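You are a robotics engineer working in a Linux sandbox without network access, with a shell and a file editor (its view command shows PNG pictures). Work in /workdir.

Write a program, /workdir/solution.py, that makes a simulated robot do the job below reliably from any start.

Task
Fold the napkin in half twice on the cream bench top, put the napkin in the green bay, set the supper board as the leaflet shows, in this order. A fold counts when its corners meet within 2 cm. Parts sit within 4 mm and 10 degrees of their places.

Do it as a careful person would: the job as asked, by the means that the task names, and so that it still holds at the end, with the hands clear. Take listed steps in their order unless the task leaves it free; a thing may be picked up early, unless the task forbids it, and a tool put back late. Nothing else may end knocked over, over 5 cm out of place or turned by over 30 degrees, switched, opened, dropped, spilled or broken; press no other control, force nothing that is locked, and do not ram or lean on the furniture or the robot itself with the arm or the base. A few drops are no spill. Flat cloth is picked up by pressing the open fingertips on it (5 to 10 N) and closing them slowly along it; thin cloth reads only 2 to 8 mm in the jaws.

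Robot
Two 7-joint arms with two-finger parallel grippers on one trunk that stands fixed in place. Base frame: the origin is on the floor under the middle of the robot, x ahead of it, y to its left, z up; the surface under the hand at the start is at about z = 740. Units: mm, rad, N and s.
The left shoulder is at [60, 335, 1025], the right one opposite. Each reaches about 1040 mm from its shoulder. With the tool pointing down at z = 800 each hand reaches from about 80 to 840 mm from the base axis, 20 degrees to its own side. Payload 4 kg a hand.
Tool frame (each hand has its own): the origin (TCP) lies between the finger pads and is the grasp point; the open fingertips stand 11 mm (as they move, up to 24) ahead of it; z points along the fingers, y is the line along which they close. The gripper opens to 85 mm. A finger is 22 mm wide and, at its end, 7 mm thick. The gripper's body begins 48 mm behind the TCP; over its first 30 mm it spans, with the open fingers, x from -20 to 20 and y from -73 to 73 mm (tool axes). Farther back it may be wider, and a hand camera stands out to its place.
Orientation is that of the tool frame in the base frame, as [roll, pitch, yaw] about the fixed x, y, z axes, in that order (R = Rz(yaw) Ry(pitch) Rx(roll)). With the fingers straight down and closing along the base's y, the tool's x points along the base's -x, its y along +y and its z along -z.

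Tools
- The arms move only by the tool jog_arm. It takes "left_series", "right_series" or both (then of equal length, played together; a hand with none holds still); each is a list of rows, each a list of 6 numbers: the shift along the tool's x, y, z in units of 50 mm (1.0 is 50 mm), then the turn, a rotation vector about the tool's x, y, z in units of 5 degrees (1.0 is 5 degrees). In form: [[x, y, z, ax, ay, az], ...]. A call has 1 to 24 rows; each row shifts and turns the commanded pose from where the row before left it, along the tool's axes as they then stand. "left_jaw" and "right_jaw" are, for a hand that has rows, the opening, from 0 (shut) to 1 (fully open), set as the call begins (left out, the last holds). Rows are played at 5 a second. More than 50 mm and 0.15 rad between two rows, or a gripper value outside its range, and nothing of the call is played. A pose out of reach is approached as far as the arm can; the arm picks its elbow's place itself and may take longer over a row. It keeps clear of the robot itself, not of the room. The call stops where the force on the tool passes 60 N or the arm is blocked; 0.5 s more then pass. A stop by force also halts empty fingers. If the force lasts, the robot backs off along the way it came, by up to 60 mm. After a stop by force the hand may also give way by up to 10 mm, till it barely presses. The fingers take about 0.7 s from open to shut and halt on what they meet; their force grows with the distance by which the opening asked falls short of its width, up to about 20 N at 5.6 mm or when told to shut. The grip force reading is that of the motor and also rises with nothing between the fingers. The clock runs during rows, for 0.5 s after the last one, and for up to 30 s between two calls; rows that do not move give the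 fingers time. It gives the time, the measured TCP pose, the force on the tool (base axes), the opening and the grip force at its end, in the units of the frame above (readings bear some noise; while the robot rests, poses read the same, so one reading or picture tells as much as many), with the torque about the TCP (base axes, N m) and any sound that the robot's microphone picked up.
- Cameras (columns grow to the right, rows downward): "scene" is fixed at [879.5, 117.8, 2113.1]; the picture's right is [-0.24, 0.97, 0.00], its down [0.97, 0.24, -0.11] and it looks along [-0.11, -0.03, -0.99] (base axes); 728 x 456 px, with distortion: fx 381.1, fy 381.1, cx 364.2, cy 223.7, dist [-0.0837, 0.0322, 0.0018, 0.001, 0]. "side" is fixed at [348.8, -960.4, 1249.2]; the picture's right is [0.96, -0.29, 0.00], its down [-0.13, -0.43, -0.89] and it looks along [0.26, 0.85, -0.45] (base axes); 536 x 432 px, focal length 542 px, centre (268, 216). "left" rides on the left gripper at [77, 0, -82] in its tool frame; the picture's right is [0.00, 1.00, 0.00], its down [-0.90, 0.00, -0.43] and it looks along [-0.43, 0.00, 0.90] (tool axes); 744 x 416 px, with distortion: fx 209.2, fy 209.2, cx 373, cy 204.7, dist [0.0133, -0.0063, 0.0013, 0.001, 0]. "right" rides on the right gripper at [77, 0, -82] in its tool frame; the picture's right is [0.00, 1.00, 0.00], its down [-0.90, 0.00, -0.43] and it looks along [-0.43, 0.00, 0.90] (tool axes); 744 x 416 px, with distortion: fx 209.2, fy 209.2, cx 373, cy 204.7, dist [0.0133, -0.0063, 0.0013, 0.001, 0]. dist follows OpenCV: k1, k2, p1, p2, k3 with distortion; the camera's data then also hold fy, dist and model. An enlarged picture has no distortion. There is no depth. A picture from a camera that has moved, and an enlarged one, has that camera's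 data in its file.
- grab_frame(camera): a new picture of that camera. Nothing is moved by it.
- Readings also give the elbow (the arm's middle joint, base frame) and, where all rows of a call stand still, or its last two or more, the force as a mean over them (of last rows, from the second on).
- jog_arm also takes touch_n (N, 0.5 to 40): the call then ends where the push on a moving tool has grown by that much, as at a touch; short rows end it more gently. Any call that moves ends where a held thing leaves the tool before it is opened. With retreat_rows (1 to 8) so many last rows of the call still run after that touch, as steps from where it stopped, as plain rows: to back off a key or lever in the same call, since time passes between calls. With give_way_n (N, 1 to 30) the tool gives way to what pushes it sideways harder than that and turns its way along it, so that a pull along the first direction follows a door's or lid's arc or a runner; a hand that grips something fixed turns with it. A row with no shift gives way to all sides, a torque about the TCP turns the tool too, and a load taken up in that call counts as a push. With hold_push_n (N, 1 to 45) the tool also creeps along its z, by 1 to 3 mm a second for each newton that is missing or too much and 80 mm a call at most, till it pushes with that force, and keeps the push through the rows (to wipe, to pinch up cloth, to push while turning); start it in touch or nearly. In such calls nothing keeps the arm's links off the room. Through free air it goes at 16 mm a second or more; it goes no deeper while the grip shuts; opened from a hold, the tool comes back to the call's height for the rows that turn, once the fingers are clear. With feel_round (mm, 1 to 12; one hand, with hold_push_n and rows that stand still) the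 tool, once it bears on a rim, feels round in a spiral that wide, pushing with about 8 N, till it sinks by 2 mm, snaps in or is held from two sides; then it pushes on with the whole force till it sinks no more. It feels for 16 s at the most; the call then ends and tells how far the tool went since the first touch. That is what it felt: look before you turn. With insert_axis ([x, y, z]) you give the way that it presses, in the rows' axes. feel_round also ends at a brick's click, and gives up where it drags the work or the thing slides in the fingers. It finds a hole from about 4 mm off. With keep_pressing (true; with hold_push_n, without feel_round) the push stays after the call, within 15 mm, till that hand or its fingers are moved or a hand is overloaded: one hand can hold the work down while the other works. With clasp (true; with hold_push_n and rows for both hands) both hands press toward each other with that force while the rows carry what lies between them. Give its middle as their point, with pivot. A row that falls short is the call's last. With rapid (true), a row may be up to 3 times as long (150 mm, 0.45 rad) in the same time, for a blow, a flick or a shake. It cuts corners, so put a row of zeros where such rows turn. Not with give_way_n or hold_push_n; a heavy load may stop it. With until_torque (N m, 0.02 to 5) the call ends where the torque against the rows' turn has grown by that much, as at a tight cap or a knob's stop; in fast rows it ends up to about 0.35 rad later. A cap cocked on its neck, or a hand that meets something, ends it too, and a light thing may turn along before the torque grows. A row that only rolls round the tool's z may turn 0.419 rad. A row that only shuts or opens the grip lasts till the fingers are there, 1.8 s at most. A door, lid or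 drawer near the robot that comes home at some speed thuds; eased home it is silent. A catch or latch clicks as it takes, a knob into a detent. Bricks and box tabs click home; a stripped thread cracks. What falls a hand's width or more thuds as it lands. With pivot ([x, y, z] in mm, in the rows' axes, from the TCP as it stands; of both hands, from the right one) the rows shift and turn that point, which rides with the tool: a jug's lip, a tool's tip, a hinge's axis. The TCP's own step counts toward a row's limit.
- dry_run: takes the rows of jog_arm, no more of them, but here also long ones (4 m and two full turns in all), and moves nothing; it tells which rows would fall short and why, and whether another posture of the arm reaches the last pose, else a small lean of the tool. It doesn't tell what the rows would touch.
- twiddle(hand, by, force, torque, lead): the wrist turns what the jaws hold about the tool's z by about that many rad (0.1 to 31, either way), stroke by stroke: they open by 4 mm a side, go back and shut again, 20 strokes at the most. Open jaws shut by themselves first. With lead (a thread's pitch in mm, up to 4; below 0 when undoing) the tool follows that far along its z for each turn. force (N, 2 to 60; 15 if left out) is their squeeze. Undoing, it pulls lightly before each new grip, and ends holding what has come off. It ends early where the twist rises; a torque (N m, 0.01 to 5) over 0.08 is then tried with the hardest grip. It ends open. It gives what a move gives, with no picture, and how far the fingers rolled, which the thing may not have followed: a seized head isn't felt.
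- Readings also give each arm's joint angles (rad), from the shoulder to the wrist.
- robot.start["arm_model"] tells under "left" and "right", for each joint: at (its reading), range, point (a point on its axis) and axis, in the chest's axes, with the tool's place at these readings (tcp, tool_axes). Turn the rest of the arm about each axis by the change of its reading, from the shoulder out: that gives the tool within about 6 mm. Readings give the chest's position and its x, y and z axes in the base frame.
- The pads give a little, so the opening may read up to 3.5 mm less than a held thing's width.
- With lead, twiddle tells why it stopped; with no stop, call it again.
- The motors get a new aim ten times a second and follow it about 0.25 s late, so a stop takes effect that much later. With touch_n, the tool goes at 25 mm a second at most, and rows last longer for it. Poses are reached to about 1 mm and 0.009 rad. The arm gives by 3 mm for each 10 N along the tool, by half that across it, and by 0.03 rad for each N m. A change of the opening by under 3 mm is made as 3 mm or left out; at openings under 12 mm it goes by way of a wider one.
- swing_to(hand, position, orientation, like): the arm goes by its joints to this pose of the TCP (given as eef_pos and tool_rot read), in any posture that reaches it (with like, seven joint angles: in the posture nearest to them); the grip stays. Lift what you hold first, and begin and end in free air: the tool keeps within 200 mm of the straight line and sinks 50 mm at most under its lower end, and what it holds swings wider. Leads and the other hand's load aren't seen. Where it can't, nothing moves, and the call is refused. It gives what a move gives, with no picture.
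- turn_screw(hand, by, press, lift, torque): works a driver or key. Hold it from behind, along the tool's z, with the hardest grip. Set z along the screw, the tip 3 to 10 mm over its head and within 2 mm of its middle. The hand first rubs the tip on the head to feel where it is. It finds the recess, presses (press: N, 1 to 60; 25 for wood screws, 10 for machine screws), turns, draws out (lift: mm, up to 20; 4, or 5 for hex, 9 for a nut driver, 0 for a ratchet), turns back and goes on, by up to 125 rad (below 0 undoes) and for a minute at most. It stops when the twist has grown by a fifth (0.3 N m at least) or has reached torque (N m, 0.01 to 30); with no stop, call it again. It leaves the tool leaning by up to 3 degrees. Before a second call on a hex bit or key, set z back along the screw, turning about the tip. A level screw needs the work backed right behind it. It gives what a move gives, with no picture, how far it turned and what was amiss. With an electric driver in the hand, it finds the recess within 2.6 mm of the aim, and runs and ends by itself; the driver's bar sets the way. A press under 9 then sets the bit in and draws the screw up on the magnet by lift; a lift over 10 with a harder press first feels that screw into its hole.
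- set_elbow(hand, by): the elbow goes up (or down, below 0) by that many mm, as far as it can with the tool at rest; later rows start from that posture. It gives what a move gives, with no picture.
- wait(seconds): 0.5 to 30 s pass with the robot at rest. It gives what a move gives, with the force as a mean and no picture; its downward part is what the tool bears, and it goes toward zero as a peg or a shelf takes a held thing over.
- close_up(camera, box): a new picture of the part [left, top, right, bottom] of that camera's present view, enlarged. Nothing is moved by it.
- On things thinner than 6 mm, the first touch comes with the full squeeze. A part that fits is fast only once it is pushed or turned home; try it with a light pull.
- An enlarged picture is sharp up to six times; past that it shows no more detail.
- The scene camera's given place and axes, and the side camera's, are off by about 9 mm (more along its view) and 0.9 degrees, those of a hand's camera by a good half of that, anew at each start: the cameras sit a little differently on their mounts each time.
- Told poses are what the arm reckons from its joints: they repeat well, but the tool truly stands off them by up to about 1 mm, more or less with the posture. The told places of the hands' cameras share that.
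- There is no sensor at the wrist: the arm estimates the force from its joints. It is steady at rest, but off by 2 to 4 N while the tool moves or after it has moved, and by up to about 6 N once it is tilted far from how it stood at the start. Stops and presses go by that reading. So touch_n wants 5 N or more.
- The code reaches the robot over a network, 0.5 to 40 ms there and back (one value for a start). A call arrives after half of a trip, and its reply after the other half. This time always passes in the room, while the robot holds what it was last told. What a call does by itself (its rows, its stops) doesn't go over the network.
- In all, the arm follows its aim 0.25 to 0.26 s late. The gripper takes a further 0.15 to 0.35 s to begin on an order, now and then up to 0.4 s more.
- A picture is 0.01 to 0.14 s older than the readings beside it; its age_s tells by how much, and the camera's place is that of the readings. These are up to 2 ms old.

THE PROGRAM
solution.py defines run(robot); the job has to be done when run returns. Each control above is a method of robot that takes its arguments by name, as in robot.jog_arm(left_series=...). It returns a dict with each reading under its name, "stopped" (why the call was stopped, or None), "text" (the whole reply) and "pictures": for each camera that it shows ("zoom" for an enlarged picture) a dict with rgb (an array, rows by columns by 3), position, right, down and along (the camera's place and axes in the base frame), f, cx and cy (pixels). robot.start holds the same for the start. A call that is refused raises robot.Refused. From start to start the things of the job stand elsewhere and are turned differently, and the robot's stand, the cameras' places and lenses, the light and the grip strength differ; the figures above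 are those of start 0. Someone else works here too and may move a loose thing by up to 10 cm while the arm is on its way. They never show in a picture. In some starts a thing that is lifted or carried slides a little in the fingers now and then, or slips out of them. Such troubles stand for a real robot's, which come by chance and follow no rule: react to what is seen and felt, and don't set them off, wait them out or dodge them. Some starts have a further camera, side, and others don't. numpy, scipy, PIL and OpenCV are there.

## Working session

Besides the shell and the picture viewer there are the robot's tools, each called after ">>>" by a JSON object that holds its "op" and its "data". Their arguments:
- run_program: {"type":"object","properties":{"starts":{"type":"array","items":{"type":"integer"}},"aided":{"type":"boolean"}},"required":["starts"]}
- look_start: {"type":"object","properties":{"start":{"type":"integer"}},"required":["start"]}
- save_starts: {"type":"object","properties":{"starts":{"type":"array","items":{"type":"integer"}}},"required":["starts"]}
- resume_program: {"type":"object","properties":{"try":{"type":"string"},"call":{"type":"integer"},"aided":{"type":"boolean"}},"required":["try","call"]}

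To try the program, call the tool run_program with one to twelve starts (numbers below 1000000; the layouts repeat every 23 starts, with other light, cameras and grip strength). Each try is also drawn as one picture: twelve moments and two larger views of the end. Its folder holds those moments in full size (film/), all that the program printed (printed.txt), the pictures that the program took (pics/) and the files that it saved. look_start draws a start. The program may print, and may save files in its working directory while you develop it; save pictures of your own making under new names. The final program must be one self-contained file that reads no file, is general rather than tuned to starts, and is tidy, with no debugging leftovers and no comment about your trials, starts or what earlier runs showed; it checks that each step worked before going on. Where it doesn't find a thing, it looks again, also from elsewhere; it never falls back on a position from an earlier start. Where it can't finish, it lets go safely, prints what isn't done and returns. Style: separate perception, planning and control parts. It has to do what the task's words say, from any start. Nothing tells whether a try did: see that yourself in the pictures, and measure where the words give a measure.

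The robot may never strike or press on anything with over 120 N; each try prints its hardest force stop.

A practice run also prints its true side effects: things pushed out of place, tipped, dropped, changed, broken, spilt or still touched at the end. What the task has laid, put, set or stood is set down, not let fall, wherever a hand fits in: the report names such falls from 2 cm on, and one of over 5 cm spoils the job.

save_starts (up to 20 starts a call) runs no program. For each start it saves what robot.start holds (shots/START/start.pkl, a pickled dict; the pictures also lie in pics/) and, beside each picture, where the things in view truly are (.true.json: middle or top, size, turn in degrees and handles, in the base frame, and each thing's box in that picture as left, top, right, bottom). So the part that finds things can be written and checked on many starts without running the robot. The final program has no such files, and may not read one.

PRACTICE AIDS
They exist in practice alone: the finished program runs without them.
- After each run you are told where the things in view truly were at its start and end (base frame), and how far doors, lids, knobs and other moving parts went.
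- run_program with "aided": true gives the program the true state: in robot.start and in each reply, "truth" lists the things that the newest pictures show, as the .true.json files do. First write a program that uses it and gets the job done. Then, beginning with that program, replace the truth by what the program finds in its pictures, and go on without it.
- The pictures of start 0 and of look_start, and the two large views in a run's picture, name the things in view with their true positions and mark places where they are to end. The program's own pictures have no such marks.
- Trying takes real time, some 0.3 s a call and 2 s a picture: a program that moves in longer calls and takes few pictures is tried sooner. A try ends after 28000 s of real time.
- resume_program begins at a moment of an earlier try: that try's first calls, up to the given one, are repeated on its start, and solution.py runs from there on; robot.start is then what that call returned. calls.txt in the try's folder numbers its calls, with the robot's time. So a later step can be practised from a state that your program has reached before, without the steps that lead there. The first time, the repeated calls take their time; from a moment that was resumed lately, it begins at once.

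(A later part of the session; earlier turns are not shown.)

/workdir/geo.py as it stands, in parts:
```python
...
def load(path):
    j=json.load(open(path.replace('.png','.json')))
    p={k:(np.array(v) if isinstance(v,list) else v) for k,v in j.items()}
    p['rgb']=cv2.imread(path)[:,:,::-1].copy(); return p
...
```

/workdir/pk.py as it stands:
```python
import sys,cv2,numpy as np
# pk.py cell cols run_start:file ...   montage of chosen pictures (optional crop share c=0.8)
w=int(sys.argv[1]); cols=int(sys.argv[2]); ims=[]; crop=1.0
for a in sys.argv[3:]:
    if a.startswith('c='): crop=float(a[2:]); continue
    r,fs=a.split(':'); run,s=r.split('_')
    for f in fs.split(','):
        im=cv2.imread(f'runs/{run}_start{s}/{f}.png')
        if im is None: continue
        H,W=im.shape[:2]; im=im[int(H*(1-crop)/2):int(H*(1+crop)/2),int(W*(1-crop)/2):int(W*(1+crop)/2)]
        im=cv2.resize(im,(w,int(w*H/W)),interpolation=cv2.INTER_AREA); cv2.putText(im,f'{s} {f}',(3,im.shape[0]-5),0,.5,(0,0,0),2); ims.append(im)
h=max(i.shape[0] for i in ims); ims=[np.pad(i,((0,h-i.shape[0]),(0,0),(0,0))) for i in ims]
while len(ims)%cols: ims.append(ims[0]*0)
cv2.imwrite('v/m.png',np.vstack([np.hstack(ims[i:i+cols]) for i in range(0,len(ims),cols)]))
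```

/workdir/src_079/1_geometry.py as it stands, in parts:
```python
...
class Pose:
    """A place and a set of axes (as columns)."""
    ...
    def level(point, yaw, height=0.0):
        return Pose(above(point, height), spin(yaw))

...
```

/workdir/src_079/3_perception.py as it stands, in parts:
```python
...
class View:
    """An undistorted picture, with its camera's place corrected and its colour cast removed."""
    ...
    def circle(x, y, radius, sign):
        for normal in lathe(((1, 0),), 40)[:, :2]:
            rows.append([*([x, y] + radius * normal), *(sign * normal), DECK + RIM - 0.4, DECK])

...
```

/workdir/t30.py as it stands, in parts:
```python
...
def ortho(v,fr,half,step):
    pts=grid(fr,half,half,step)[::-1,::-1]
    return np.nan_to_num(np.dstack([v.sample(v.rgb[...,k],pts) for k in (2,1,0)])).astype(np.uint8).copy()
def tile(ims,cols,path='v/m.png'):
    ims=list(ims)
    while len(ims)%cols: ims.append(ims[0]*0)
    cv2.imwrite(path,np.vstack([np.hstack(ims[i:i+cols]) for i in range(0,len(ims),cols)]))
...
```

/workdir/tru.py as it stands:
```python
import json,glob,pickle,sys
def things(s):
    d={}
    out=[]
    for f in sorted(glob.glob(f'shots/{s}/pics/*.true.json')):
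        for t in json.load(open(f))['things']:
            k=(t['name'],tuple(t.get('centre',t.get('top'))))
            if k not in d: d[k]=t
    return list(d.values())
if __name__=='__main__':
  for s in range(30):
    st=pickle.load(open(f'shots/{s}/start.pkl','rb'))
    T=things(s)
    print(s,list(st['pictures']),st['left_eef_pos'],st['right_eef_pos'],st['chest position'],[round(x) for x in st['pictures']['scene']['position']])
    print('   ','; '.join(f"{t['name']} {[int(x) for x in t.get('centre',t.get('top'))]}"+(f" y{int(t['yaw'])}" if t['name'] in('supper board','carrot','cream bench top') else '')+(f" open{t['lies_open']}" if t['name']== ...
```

```bash
cd /workdir; python3 pk.py 220 8 077_13:o00,o01,o02,o03,o04,o05,o06,o07 077_22:o00,o01,o02,o03,o04,o06,o08,o09 079_20:o00,o01,o02,o03,o05,o07,o10,o13 079_1:o00,o01,o02,o03 079_5:o00,o01,o02,o05 079_3:o00,o01,o02 079_7:o00,o01,o02 079_10:o01,o02; grep -h "strains\|corners" runs/077_start22/log.txt | head -12 | cut -c1-120
```

```text
  corners ---T [180. 135. 123.  92.] [146. 149. 103.  65.] 0.1
  strains []
  corners T--T [ 91. 137. 180.  75.] [ 15. 132. 154.  28.] 0.51
  strains [2.19]
  corners T--T [ 92. 136. 129.  63.] [ 17. 109. 132.  23.] 0.48
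  strains [1.5]
  corners T--- [ 92. 136. 133. 100.] [ 13.  91. 127.  41.] 0.62
  strains []
  corners TT-- [ 95.  72. 120. 180.] [ 23.  12. 148. 119.] 1.31
  strains [9.0]
  corners TT-- [ 95.  84. 136. 119.] [ 24.  14. 132. 108.] 3.12
  strains [2.77]
```

View /workdir/v/m.png

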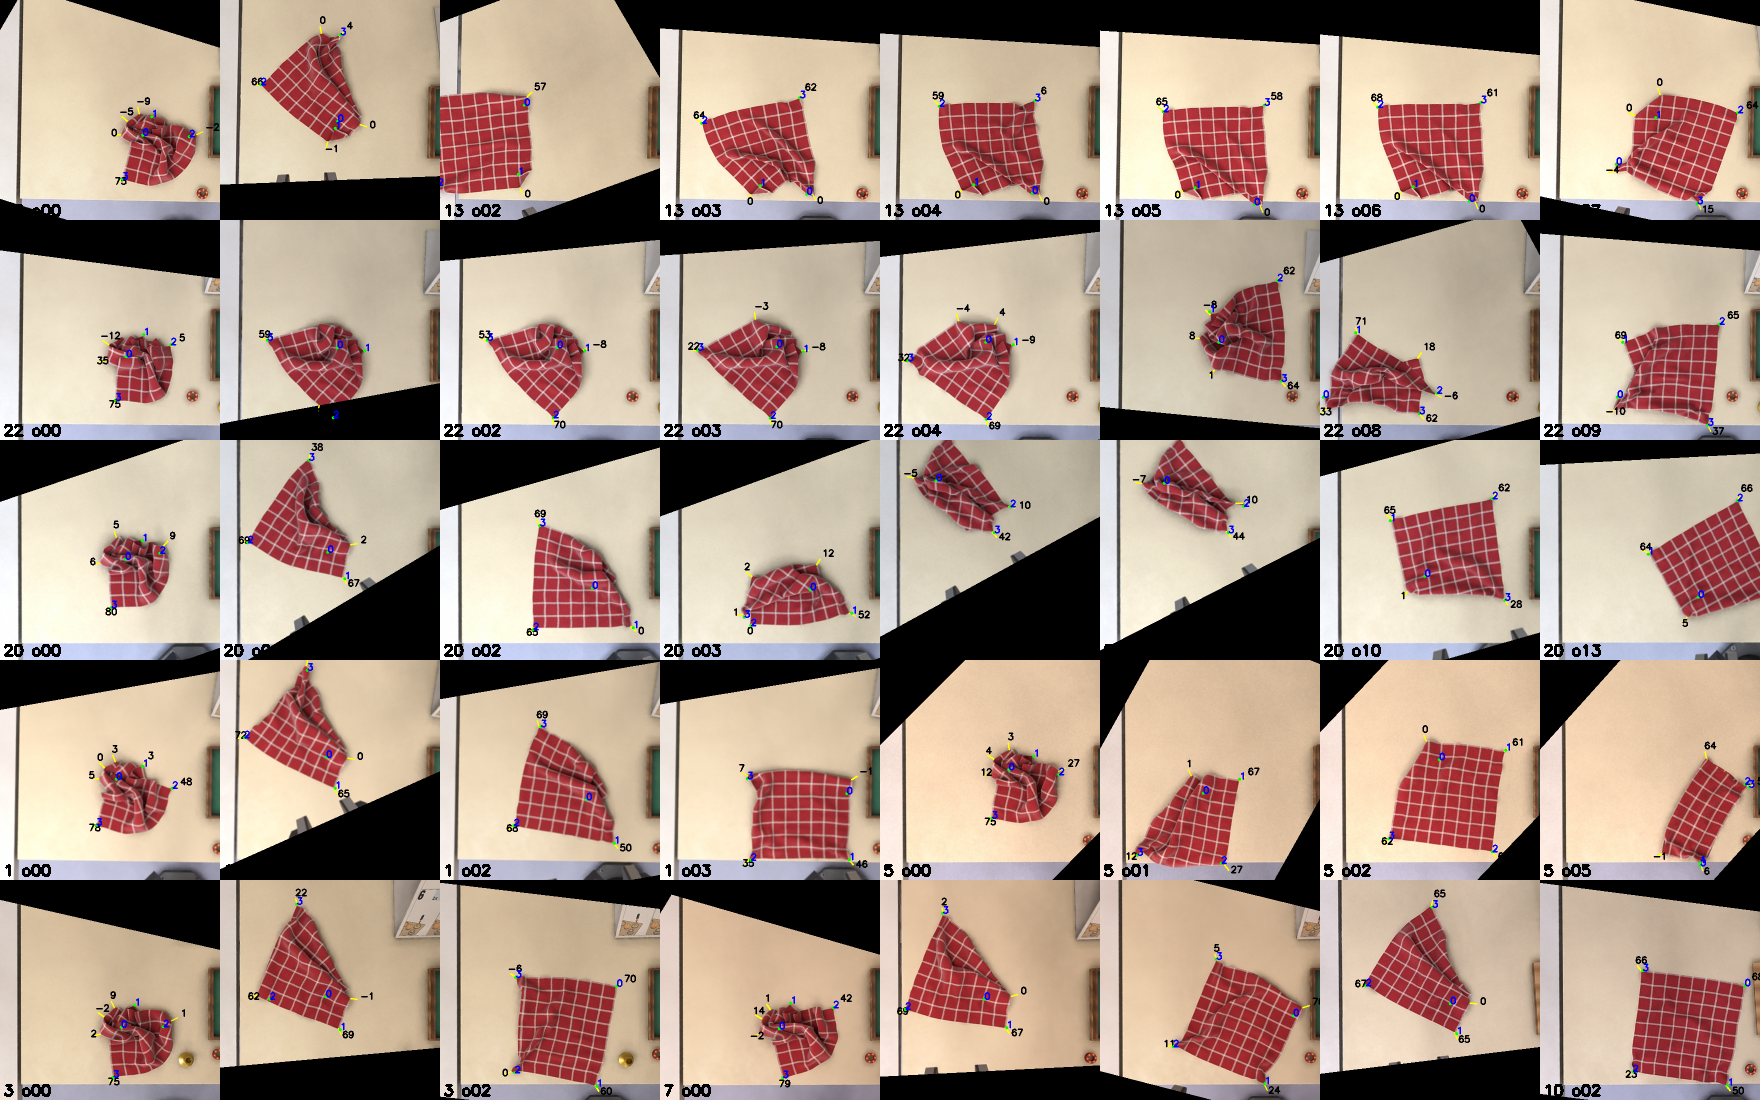

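```bash
cd /workdir; cp -r src src_082; sed -n 1,145p src/3_perception.py; sed -n 75,135p src/8_job_board.py; cat t30.py; cat t25.py | head -70
```

```text
# ======================================================================================
# Perception
# ======================================================================================

LEVER = 200.0   # turns are fitted as arcs at this radius, so that all unknowns are in mm


class View:
    """An undistorted picture, with its camera's place corrected and its colour cast removed."""

    def __init__(self, picture, mount, tint):
        axes = np.array([picture[key] for key in ("right", "down", "along")]).T
        self.told = Pose(np.array(picture["position"], float), rot(rotvec(axes)))
        self.f = picture["f"]
        self.centre = np.array([picture["cx"], picture["cy"]])
        self.rgb = np.asarray(picture["rgb"], np.float32)
        soft = cv2.GaussianBlur(self.rgb + 6, (0, 0), 1.0)
        self.red = np.log(soft[..., 0] / soft[..., 1]) - np.float32(tint[0])
        self.yellow = np.log(soft[..., 1] / soft[..., 2]) - np.float32(tint[1])
        self.light = np.log(soft.mean(2))
        self.remount(mount)

    def remount(self, mount):
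        self.eye = self.told @ Pose(mount[:3], rot(mount[3:6] / LEVER))

    def project(self, points):
        local = self.eye.into(points)
        return self.centre + self.f * local[..., :2] / np.maximum(local[..., 2:], 1.0)

    def rays(self, pixels):
        pixels = np.asarray(pixels, float)
        ones = np.ones(pixels.shape[:-1] + (1,))
        return np.concatenate([(pixels - self.centre) / self.f, ones], -1) @ self.eye.R.T

    def ground(self, pixels, z):
        """Where the rays of these pixels pass the height z."""
        rays = self.rays(pixels)
        reach = (z - self.eye.p[2]) / np.minimum(rays[..., 2], -0.05)
        return self.eye.p + rays * reach[..., None]

    def pixel_size(self, point):
        return self.eye.into(point)[2] / self.f

    def sample(self, image, points):
        """The image at a two-dimensional array of points; nan outside the picture."""
        pixels = np.clip(self.project(points), -9, 9999).astype(np.float32)
        return cv2.remap(np.asarray(image, np.float32), pixels[..., 0], pixels[..., 1],
                         cv2.INTER_LINEAR, borderValue=np.nan)

    def mask(self, colour):
        red, yellow = self.red, self.yellow
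        if colour == "orange":
            mask = (red > 0.36) & (yellow > 0.4) & (yellow < 2.3 * red) & (red + yellow > 0.9)
        elif colour == "gold":
            mask = (yellow > 0.45) & (yellow > 2.4 * red) & (red > 0)
        elif colour == "green":
            mask = red < -0.15
        elif colour == "red":
            mask = (red > 0.55) & (yellow < 0.25) | (red > 0.33) & (yellow < 0.02)
        elif colour == "filling":
            size = int(17 * self.f / (self.eye.p[2] - TOP - 20)) | 1
            crust, shine = (cv2.morphologyEx(image, cv2.MORPH_CLOSE, np.ones((size, size), np.uint8),
                                             borderType=cv2.BORDER_CONSTANT, borderValue=0)
                            for image in (yellow, self.light))
            darker = shine - self.light
            mask = (crust > 0.33) & (red > -0.07) & (darker > np.where(yellow < 0.6 * crust, 0.2, 0.55))
        else:
            mask = (red > 0.2) & (red < 0.55) & (yellow < 0.95 * red) & (yellow > -0.12)
        return mask.astype(np.uint8)


def grid(frame, half_x, half_y, step):
    """Points on a frame's xy plane; the first index runs along x, the second along y."""
    xs, ys = (np.arange(-half + step / 2, half, step) for half in (half_x, half_y))
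    x, y = np.meshgrid(xs, ys, indexing="ij")
    return frame.out(np.dstack([x, y, np.zeros_like(x)]))


def disc(diameter):
    size = 2 * int(diameter / 2) + 1
    return cv2.getStructuringElement(cv2.MORPH_ELLIPSE, (size, size))


# ---------------------------------------------------------------- bench and board

def find_board(view):
    """The rough pose of the board from its square green bay, or None."""
    best, best_area = None, 0.8 * (2 * BAY_HALF) ** 2
    for contour in cv2.findContours(view.mask("green"), cv2.RETR_EXTERNAL, cv2.CHAIN_APPROX_NONE)[0]:
        outline = view.ground(contour[:, 0], TOP + DECK + 5)[:, :2].astype(np.float32)
        middle, sides, degrees = cv2.minAreaRect(outline)
        area = cv2.contourArea(outline)
        if area > best_area and max(abs(side - 2 * BAY_HALF) for side in sides) < 22:
            best, best_area = (middle, np.radians(degrees)), area
    if best is None:
        return None

    def wood(yaw):
        points = grid(Pose.level(above(best[0]) + 205 * toward(yaw), yaw, DECK), 90, 90, 10)
        red, yellow = view.sample(view.red, points), view.sample(view.yellow, points)
        return np.mean((red > 0.15) & (red < 0.5) & (yellow > 0.19))

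    yaw = max(best[1] + np.arange(4) * np.pi / 2, key=wood)
    if wood(yaw) < 0.45:
        return None
    return Pose.level(above(best[0]) - BAY_MIDDLE[0] * toward(yaw), yaw)


def bench_colour(view, board):
    """The usual colour round the board, which is that of the bench top."""
    points = grid(board, 380, 260, 8)
    local = np.abs(board.into(points))
    outside = (local[..., 0] > BOARD_HALF[0] + 20) | (local[..., 1] > BOARD_HALF[1] + 20)
    red, yellow, light = (view.sample(image, points)[outside]
                          for image in (view.red, view.yellow, view.light))
    usable = light > np.nanmedian(light) - 0.25
    colours = np.c_[red[usable], yellow[usable]]
    colour = np.median(colours, 0)
    for reach in (0.08, 0.04, 0.03):
        near = np.abs(colours - colour).max(1) < reach
        colour = colours[near].mean(0) if near.any() else colour
    return colour


def find_bench(view, board):
    """The bench's frame: x points away from the robot across the top, y along it."""
    red, yellow = bench_colour(view, board)
    cream = ((np.abs(cv2.GaussianBlur(view.red, (0, 0), 1.2) - red) < 0.045)
             & (np.abs(cv2.GaussianBlur(view.yellow, (0, 0), 1.2) - yellow) < 0.05))

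    def best_at(yaw, step):
        points = grid(Pose.level(board.p, yaw), 700, 1150, step)
        votes = np.nan_to_num(view.sample(cream, points) - 0.5)
        votes[np.all(np.abs(board.into(points)[..., :2]) < BOARD_HALF, -1)] = 0.5
        size = tuple(int(round(side / step)) for side in BENCH_SIZE[::-1])
        score = cv2.boxFilter(votes, -1, size, borderType=cv2.BORDER_CONSTANT)
        index = np.unravel_index(np.argmax(score), score.shape)
        shift = [-step / 2 * (1 - count % 2) for count in size[::-1]] + [0]
        return score[index], Pose.level(points[index] + spin(yaw) @ shift, yaw)

    yaws = bearing(board.p) + np.radians(np.arange(-90, 90, 3))
    rough = max((best_at(yaw, 15) for yaw in yaws), key=lambda found: found[0])[1]
    yaws = rough.yaw + np.radians(np.arange(-3, 3.1, 0.5))
    return max((best_at(yaw, 5) for yaw in yaws), key=lambda found: found[0])[1]


@dataclass
class Hold:
    """A part in a hand: its pose in the tool, and that pose as the hand's camera alone would have it."""
    step: Step
    plan: Transfer
    shape: Kind
    pose: Pose
    seen: Pose


class Setter:
    """Sets the loose parts on the board."""

    def __init__(self, place):
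        self.place, self.rig = place, place.rig
        self.loose, self.seated, self.phantoms = [], [], []
        self.free_spot = None

    def world(self, without=None):
        parts = [part for part in self.loose + self.seated if part is not without]
        return Surroundings(self.place.bench, self.place.board, parts)

    def add_loose(self, part):
        self.loose = [old for old in self.loose if not same_spot(old, part)] + [part]

    def note(self, view):
        """Brings the list of loose parts up to date with a view."""
        for part in find_parts(view, self.place.board):
            on_bench = np.all(np.abs(self.place.bench.into(part.pose.p)[:2]) < np.array(BENCH_SIZE) / 2 + 10)
            doubtful = part.support < 0.45 and any(same_spot(part, ghost) for ghost in self.phantoms)
            if on_bench and not doubtful and not any(same_spot(part, done) for done in self.seated):
                self.add_loose(part)

    def survey(self, wanted):
        """Looks over the bench from one place after another till the wanted kinds are found."""
        board, bench = self.place.board, self.place.bench
        middle = bench.into(board.p)
        spots = ((-120, 70), (-40, -240), (-150, -120), (-100, 260), (80, -280), (0, 0), (-150, -330), (60, 300))
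        for x, y in spots:
            spot = bench.out(middle + [x, y, 0])
            hand = min(HANDS, key=lambda name: norm(spot - self.rig.arms[name].shoulder)
                       + 150 * (name != self.place.near))
            self.rig.rest(other(hand))
            self.note(self.rig.view_from_above(hand, spot, 400, 230))
            if all(sum(part.kind is kind for part in self.loose) >= wanted.count(kind) for kind in wanted):
                return

    def seat_pose(self, step):
        """Where a part belongs; one that goes on another follows that one's place."""
        pose = step.pose(self.place.board)
        if step.stacked:
            pose.p[:2] = self.seated[-1].pose.p[:2]
        return pose

    def next_stop(self, step, part):
        """The step itself; but a part that may lie askew on the board is first stood on the bench."""
        board = self.place.board
        if (self.free_spot is None or not floor_height(board, part.pose.p)
                or norm(part.pose.p - step.pose(board).p) < 2.0 or part.pose.p[2] > TOP + DECK + RIM):
            return step
# offline: looks of a run (o-lines) -> (line, View, true corners)
import sys,re,os,glob,json,pickle
os.chdir('/workdir'); src=''.join(open(f).read() for f in sorted(glob.glob('src/[1-4]*.py')))
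def DBG(*a): pass
exec(compile(src,'src','exec'))
from tru import things
def pic(path):
    j=json.load(open(path.replace('.png','.json'))); j['rgb']=cv2.imread(path)[:,:,::-1].copy(); return j
def looks(d):
    L=open(f'runs/{d}/log.txt').read().split('\n'); s=int(d.split('start')[1])
    b=[t for t in things(s%23) if t['name']=='cream bench top'][0] if s>29 else [t for t in things(s) if t['name']=='cream bench top'][0]
    bench=Pose.level(b['top'],np.radians(b['yaw']+90))
    cal=eval([l for l in L if l.startswith('CAL')][0].split('] = ')[1])
    calls=open(f'runs/{d}/calls.txt').read().split('\n')
    zs=[int(c.split()[0].rstrip(':.')) for c in calls if 'close_up' in c]; cams=['right' if s%23 in (5,19) else 'left']*len(zs)
    F=sorted(glob.glob(f'runs/{d}/pics/*_zoom.png')); assert len(F)==len(zs),(len(F),len(zs))
    out=[];stage=0
    for l in L:
        w=l.split()
        if w and w[0] in('SPREAD','FOLD1','FOLD2','DONE'): stage={'SPREAD':1,'FOLD1':2,'FOLD2':3,'DONE':4}[w[0]]
        if re.match(r'[og]\d\d ',l):
            n=int([x for x in w if re.match(r'n\d+$',x)][0][1:]); i=min(range(len(zs)),key=lambda i:abs(zs[i]-n))
            C=bench.out(np.array([[float(x) for x in t.split(',')] for t in l.split('|')[1].split()[:4]])) if '|' in l and l.split('|')[1].strip() else None
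            out.append(dict(name=w[0],line=l,stage=stage,C=C,view=(lambda i=i:View(pic(F[i]),np.array(cal[cams[i]][0]),cal[cams[i]][1])),bench=bench,cam=cams[i]))
    return out
def ortho(v,fr,half,step):
    pts=grid(fr,half,half,step)[::-1,::-1]
    return np.nan_to_num(np.dstack([v.sample(v.rgb[...,k],pts) for k in (2,1,0)])).astype(np.uint8).copy()
def tile(ims,cols,path='v/m.png'):
    ims=list(ims)
    while len(ims)%cols: ims.append(ims[0]*0)
    cv2.imwrite(path,np.vstack([np.hstack(ims[i:i+cols]) for i in range(0,len(ims),cols)]))
def mx(c): return int(max(np.linalg.norm(a-b) for a in c for b in c))
# mock run: kinematic robot, recorded or synthetic looks.  t25.py run_dir first_look last_look
import sys,re,os,glob,json,pickle,time
os.chdir('/workdir'); src=open('solution.py').read().replace("open('log.txt', 'w')","sys.stdout")
exec(compile(src,'solution.py','exec'))
from tru import things
def SNAPC(*a): return ''
def PEEK(*a): return ''
SIDEV=TIPV=SNAPG=LOCAL=PEEK
true_corners=lambda: np.zeros((4,3))
CURE=CLOSED=0
def pic(path):
    j=json.load(open(path.replace('.png','.json'))); j['rgb']=cv2.imread(path)[:,:,::-1].copy(); return j
class Bot:
    Refused=KeyError
    def __init__(s,st): s.start=st; s.r={k:v for k,v in st.items() if k!='pictures'}; s.r['stopped']=None; s.worst=0
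    def jog_arm(s,**k):
        r=s.r=dict(s.r)
        for h in HANDS:
            if h+'_series' not in k: continue
            P=Pose(np.array(r[h+'_eef_pos'],float),Rotation.from_euler('xyz',r[h+'_tool_rot']).as_matrix())
            for row in k[h+'_series']:
                assert norm(row[:3])<=1.001 and norm(row[3:])*np.radians(5)<=.1501,row
                Q=P@Pose(np.array(row[:3])*50,rot(np.radians(5)*np.array(row[3:])))
                if k.get('touch_n') and Q.out([0,0,22])[2]<TOP+3: break
                P=Q; st=ARMS[h].stretch(P)
                if st>735: print('   !! stretch',h,round(st),BENCH.into(P.p))
            r[h+'_eef_pos']=P.p.tolist(); r[h+'_tool_rot']=Rotation.from_matrix(P.R).as_euler('xyz').tolist()
            if h+'_jaw' in k: r[h+'_width']=max(2.1,85*k[h+'_jaw'])
        return r
class Fake:
    red,yellow='r','y'
    def __init__(s,fr,hx,hy): s.fr,s.h=fr,(hx,hy)
    def sample(s,im,pts):
        l=s.fr.into(pts)[...,:2]; ins=(np.abs(l)<s.h).all(-1); line=(np.abs(wrap(l,38.5))<2.5).any(-1)&(np.abs(l)<np.array(s.h)-8).all(-1)
        return np.where(ins&~line,1.,.05).astype(np.float32) if im=='r' else np.where(ins,0.,.2).astype(np.float32)
d=sys.argv[1]; s=int(d.split('start')[1]); T=things(s); g=lambda n:[t for t in T if t['name']==n]
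st=pickle.load(open(f'shots/{s}/start.pkl','rb'))
b=g('cream bench top')[0]; BENCH=bench=Pose.level(b['top'],np.radians(b['yaw']+90))
bd=g('green bay')[0]; board=Pose.level(bd['top'],np.radians(bd['yaw'])); board=board.moved(board.R@[100,0,0])
parts=[Part(k,Pose.level(t['centre'],np.radians(t.get('yaw',0)))) for k in {s.kind for s in LEAFLET} for t in g(k.name)]
parts=[p for p in parts if bench.into(p.pose.p)[1]<70 or p.kind.name!='candle ring']
L=[l for l in open(f'runs/{d}/log.txt') if re.match(r'o\d\d ',l)]; F=sorted(glob.glob(f'runs/{d}/pics/*_zoom.png'))[-len(L):]
LOOKS=list(zip(L,F))[int(sys.argv[2]):int(sys.argv[3])+1]
class Place: pass
place=Place(); place.bench,place.board=bench,board; place.rig=Rig(Spy(Bot(st))); ARMS=place.rig.arms
state={}
class Mock(Folder):
    def find(s): return np.array(g('napkin')[0]['centre'])
    def look(s,height=2.,distances=(),hand=None):
        if LOOKS:
            l,f=LOOKS.pop(0); C=bench.out(np.array([[float(x) for x in w.split(',')] for w in l.split('|')[1].split()[:4]])); print(l[:3])
            v=View(pic(f),np.zeros(6),(0,0)); pts=grid(Pose.level(bench.out([100,400,0]),0),150,150,10); r=v.sample(v.red,pts); y=v.sample(v.yellow,pts); ok=r<np.nanpercentile(r,30)
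            v=View(pic(f),np.zeros(6),(np.nanmedian(r[ok])-0.05,np.nanmedian(y[ok])-0.2)); s.cloth=Cloth(v,Pose.level(C.mean(0),bench.yaw,2),380)
        else:
            fr=state.setdefault('fr',Pose.level(bench.out([-170,300,0]),bench.yaw)); s.cloth=Cloth(Fake(fr,*state.setdefault('h',[154,154])),Pose.level(fr.p,bench.yaw,height),380)
        s.middle=s.cloth.middle; return s.cloth
    def draw(s,pulls):
        super().draw(pulls)
        if len(pulls)==2: state['fr']=Pose.level(s.middle+27*unit(sum(toward(p.headings[-1]) for p in pulls.values())),pulls['left'].headings[-1]+np.pi/4)
    def slide(s,a,b):
        super().slide(a,b); fr=state['fr']; r=unit(flat(a-fr.p)); t=np.cross(UP,r); d=flat(b-a); state['fr']=Pose.level(fr.p+(d@r)*r+.25*(d@t)*t,fr.yaw+(d@t)/295)
    def shove(s,a,b,*k,**kk):
        print('SHOVE',bench.into(a.p)[:2].round(),round(np.degrees(wrap(a.yaw-bench.yaw))),bench.into(b.p)[:2].round(),round(np.degrees(wrap(b.yaw-bench.yaw)))); r=super().shove(a,b,*k,**kk); state['fr']=b@a.inverse()@state['fr'] if r else state['fr']; return r
    def take_line(s,cloth,frame,*k):
        r=super().take_line(cloth,frame,*k); LOOKS.clear(); state['h']=[154,154]; state['line']=frame; return r
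    def open_square(s,fr):
        state['undo']=1; return super().open_square(fr)
    def open_strip(s,fr):
        state['open']=1; return super().open_strip(fr)
    def fold_again(s,fr,*k):
```

```bash
cd /workdir; cat > t33.py <<'E'
from t30 import *
ims=[]
for s in (0,1,20,5):
    st=pickle.load(open(f'shots/{s}/start.pkl','rb')); v=View(st['pictures']['scene'],np.zeros(6),(0,0))
    im=ortho(v,Pose.level((250,0),0),650,3.0)
    for x in (-100,160):
        for y in (-430,430): cv2.circle(im,(int((650-y)/3),int((650-(x-250))/3)),3,(0,255,0),-1)
    ims.append(im)
tile(ims,4)
E
python3 t33.py
```

```text
(no output)
```

View /workdir/v/m.png

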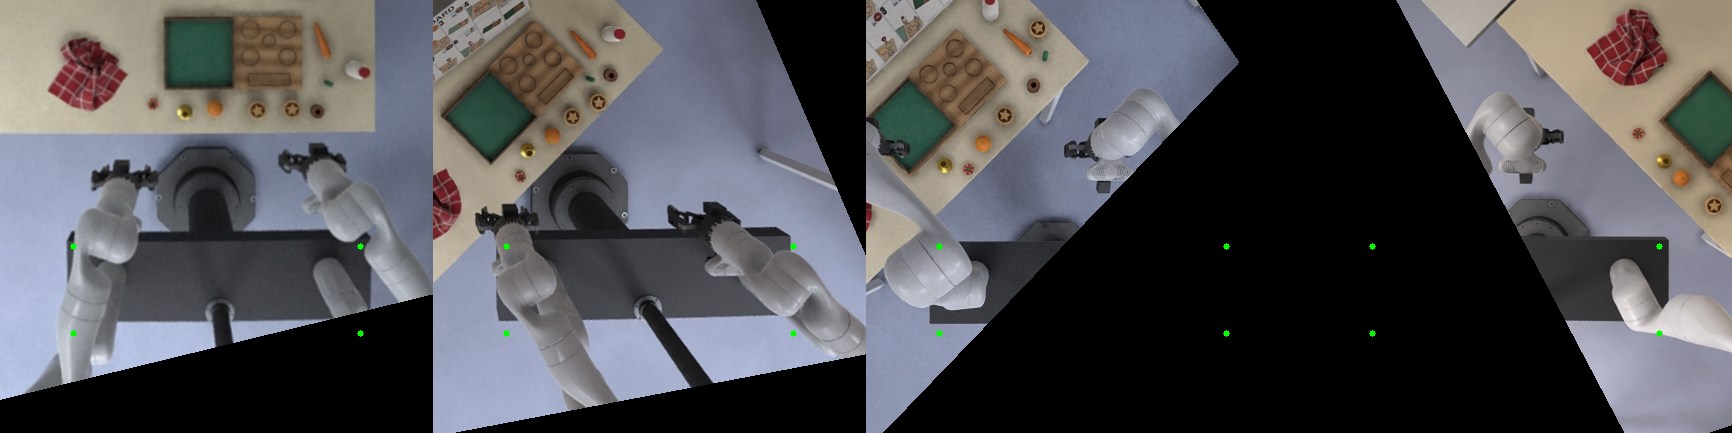

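```bash
cd /workdir && ls && wc -l src/*.py facelib.py e8*.py devlib.py
```

```text
__pycache__
cal031.pkl
cal036.pkl
clothlib.py
cm.py
dev.py
dev_board.py
dev_cloth.py
dev_load.py
devlib.py
e52.py
e55.py
e56.py
e57.py
e62.py
e63.py
e64.py
e67.py
e69.py
e70.py
e71.py
e72.py
e73.py
e74.py
e75.py
e76.py
e78.py
e80.py
e82.py
e83.py
e84.py
e85.py
ed.py
ex.py
exp.py
exp_fold2.py
facelib.py
geo.py
lg.py
lib0.py
lx.sh
mk.sh
mont.py
om.py
pics
pk.py
runs
shots
solution.py
src
src_073
src_077
src_079
src_082
start0
t1.py
t10.py
t11.py
t12.py
t13.py
t14.py
t15.py
t2.py
t20.py
t21.py
t22.py
t23.py
t24.py
t25.py
t26.py
t3.py
t30.py
t31.py
t32.py
t33.py
t4.py
t5.py
t6.py
t7.py
t8.py
t9.py
tru.py
v
   122 src/1_geometry.py
   127 src/2_things.py
   425 src/3_perception.py
   202 src/4_perception_cloth.py
   190 src/5_planning.py
   423 src/6_planning_cloth.py
   232 src/7_control.py
   327 src/8_job_board.py
   368 src/9_job_cloth.py
   100 facelib.py
    48 e80.py
    75 e82.py
    15 e83.py
    40 e84.py
    28 e85.py
   111 devlib.py
  2833 total
```

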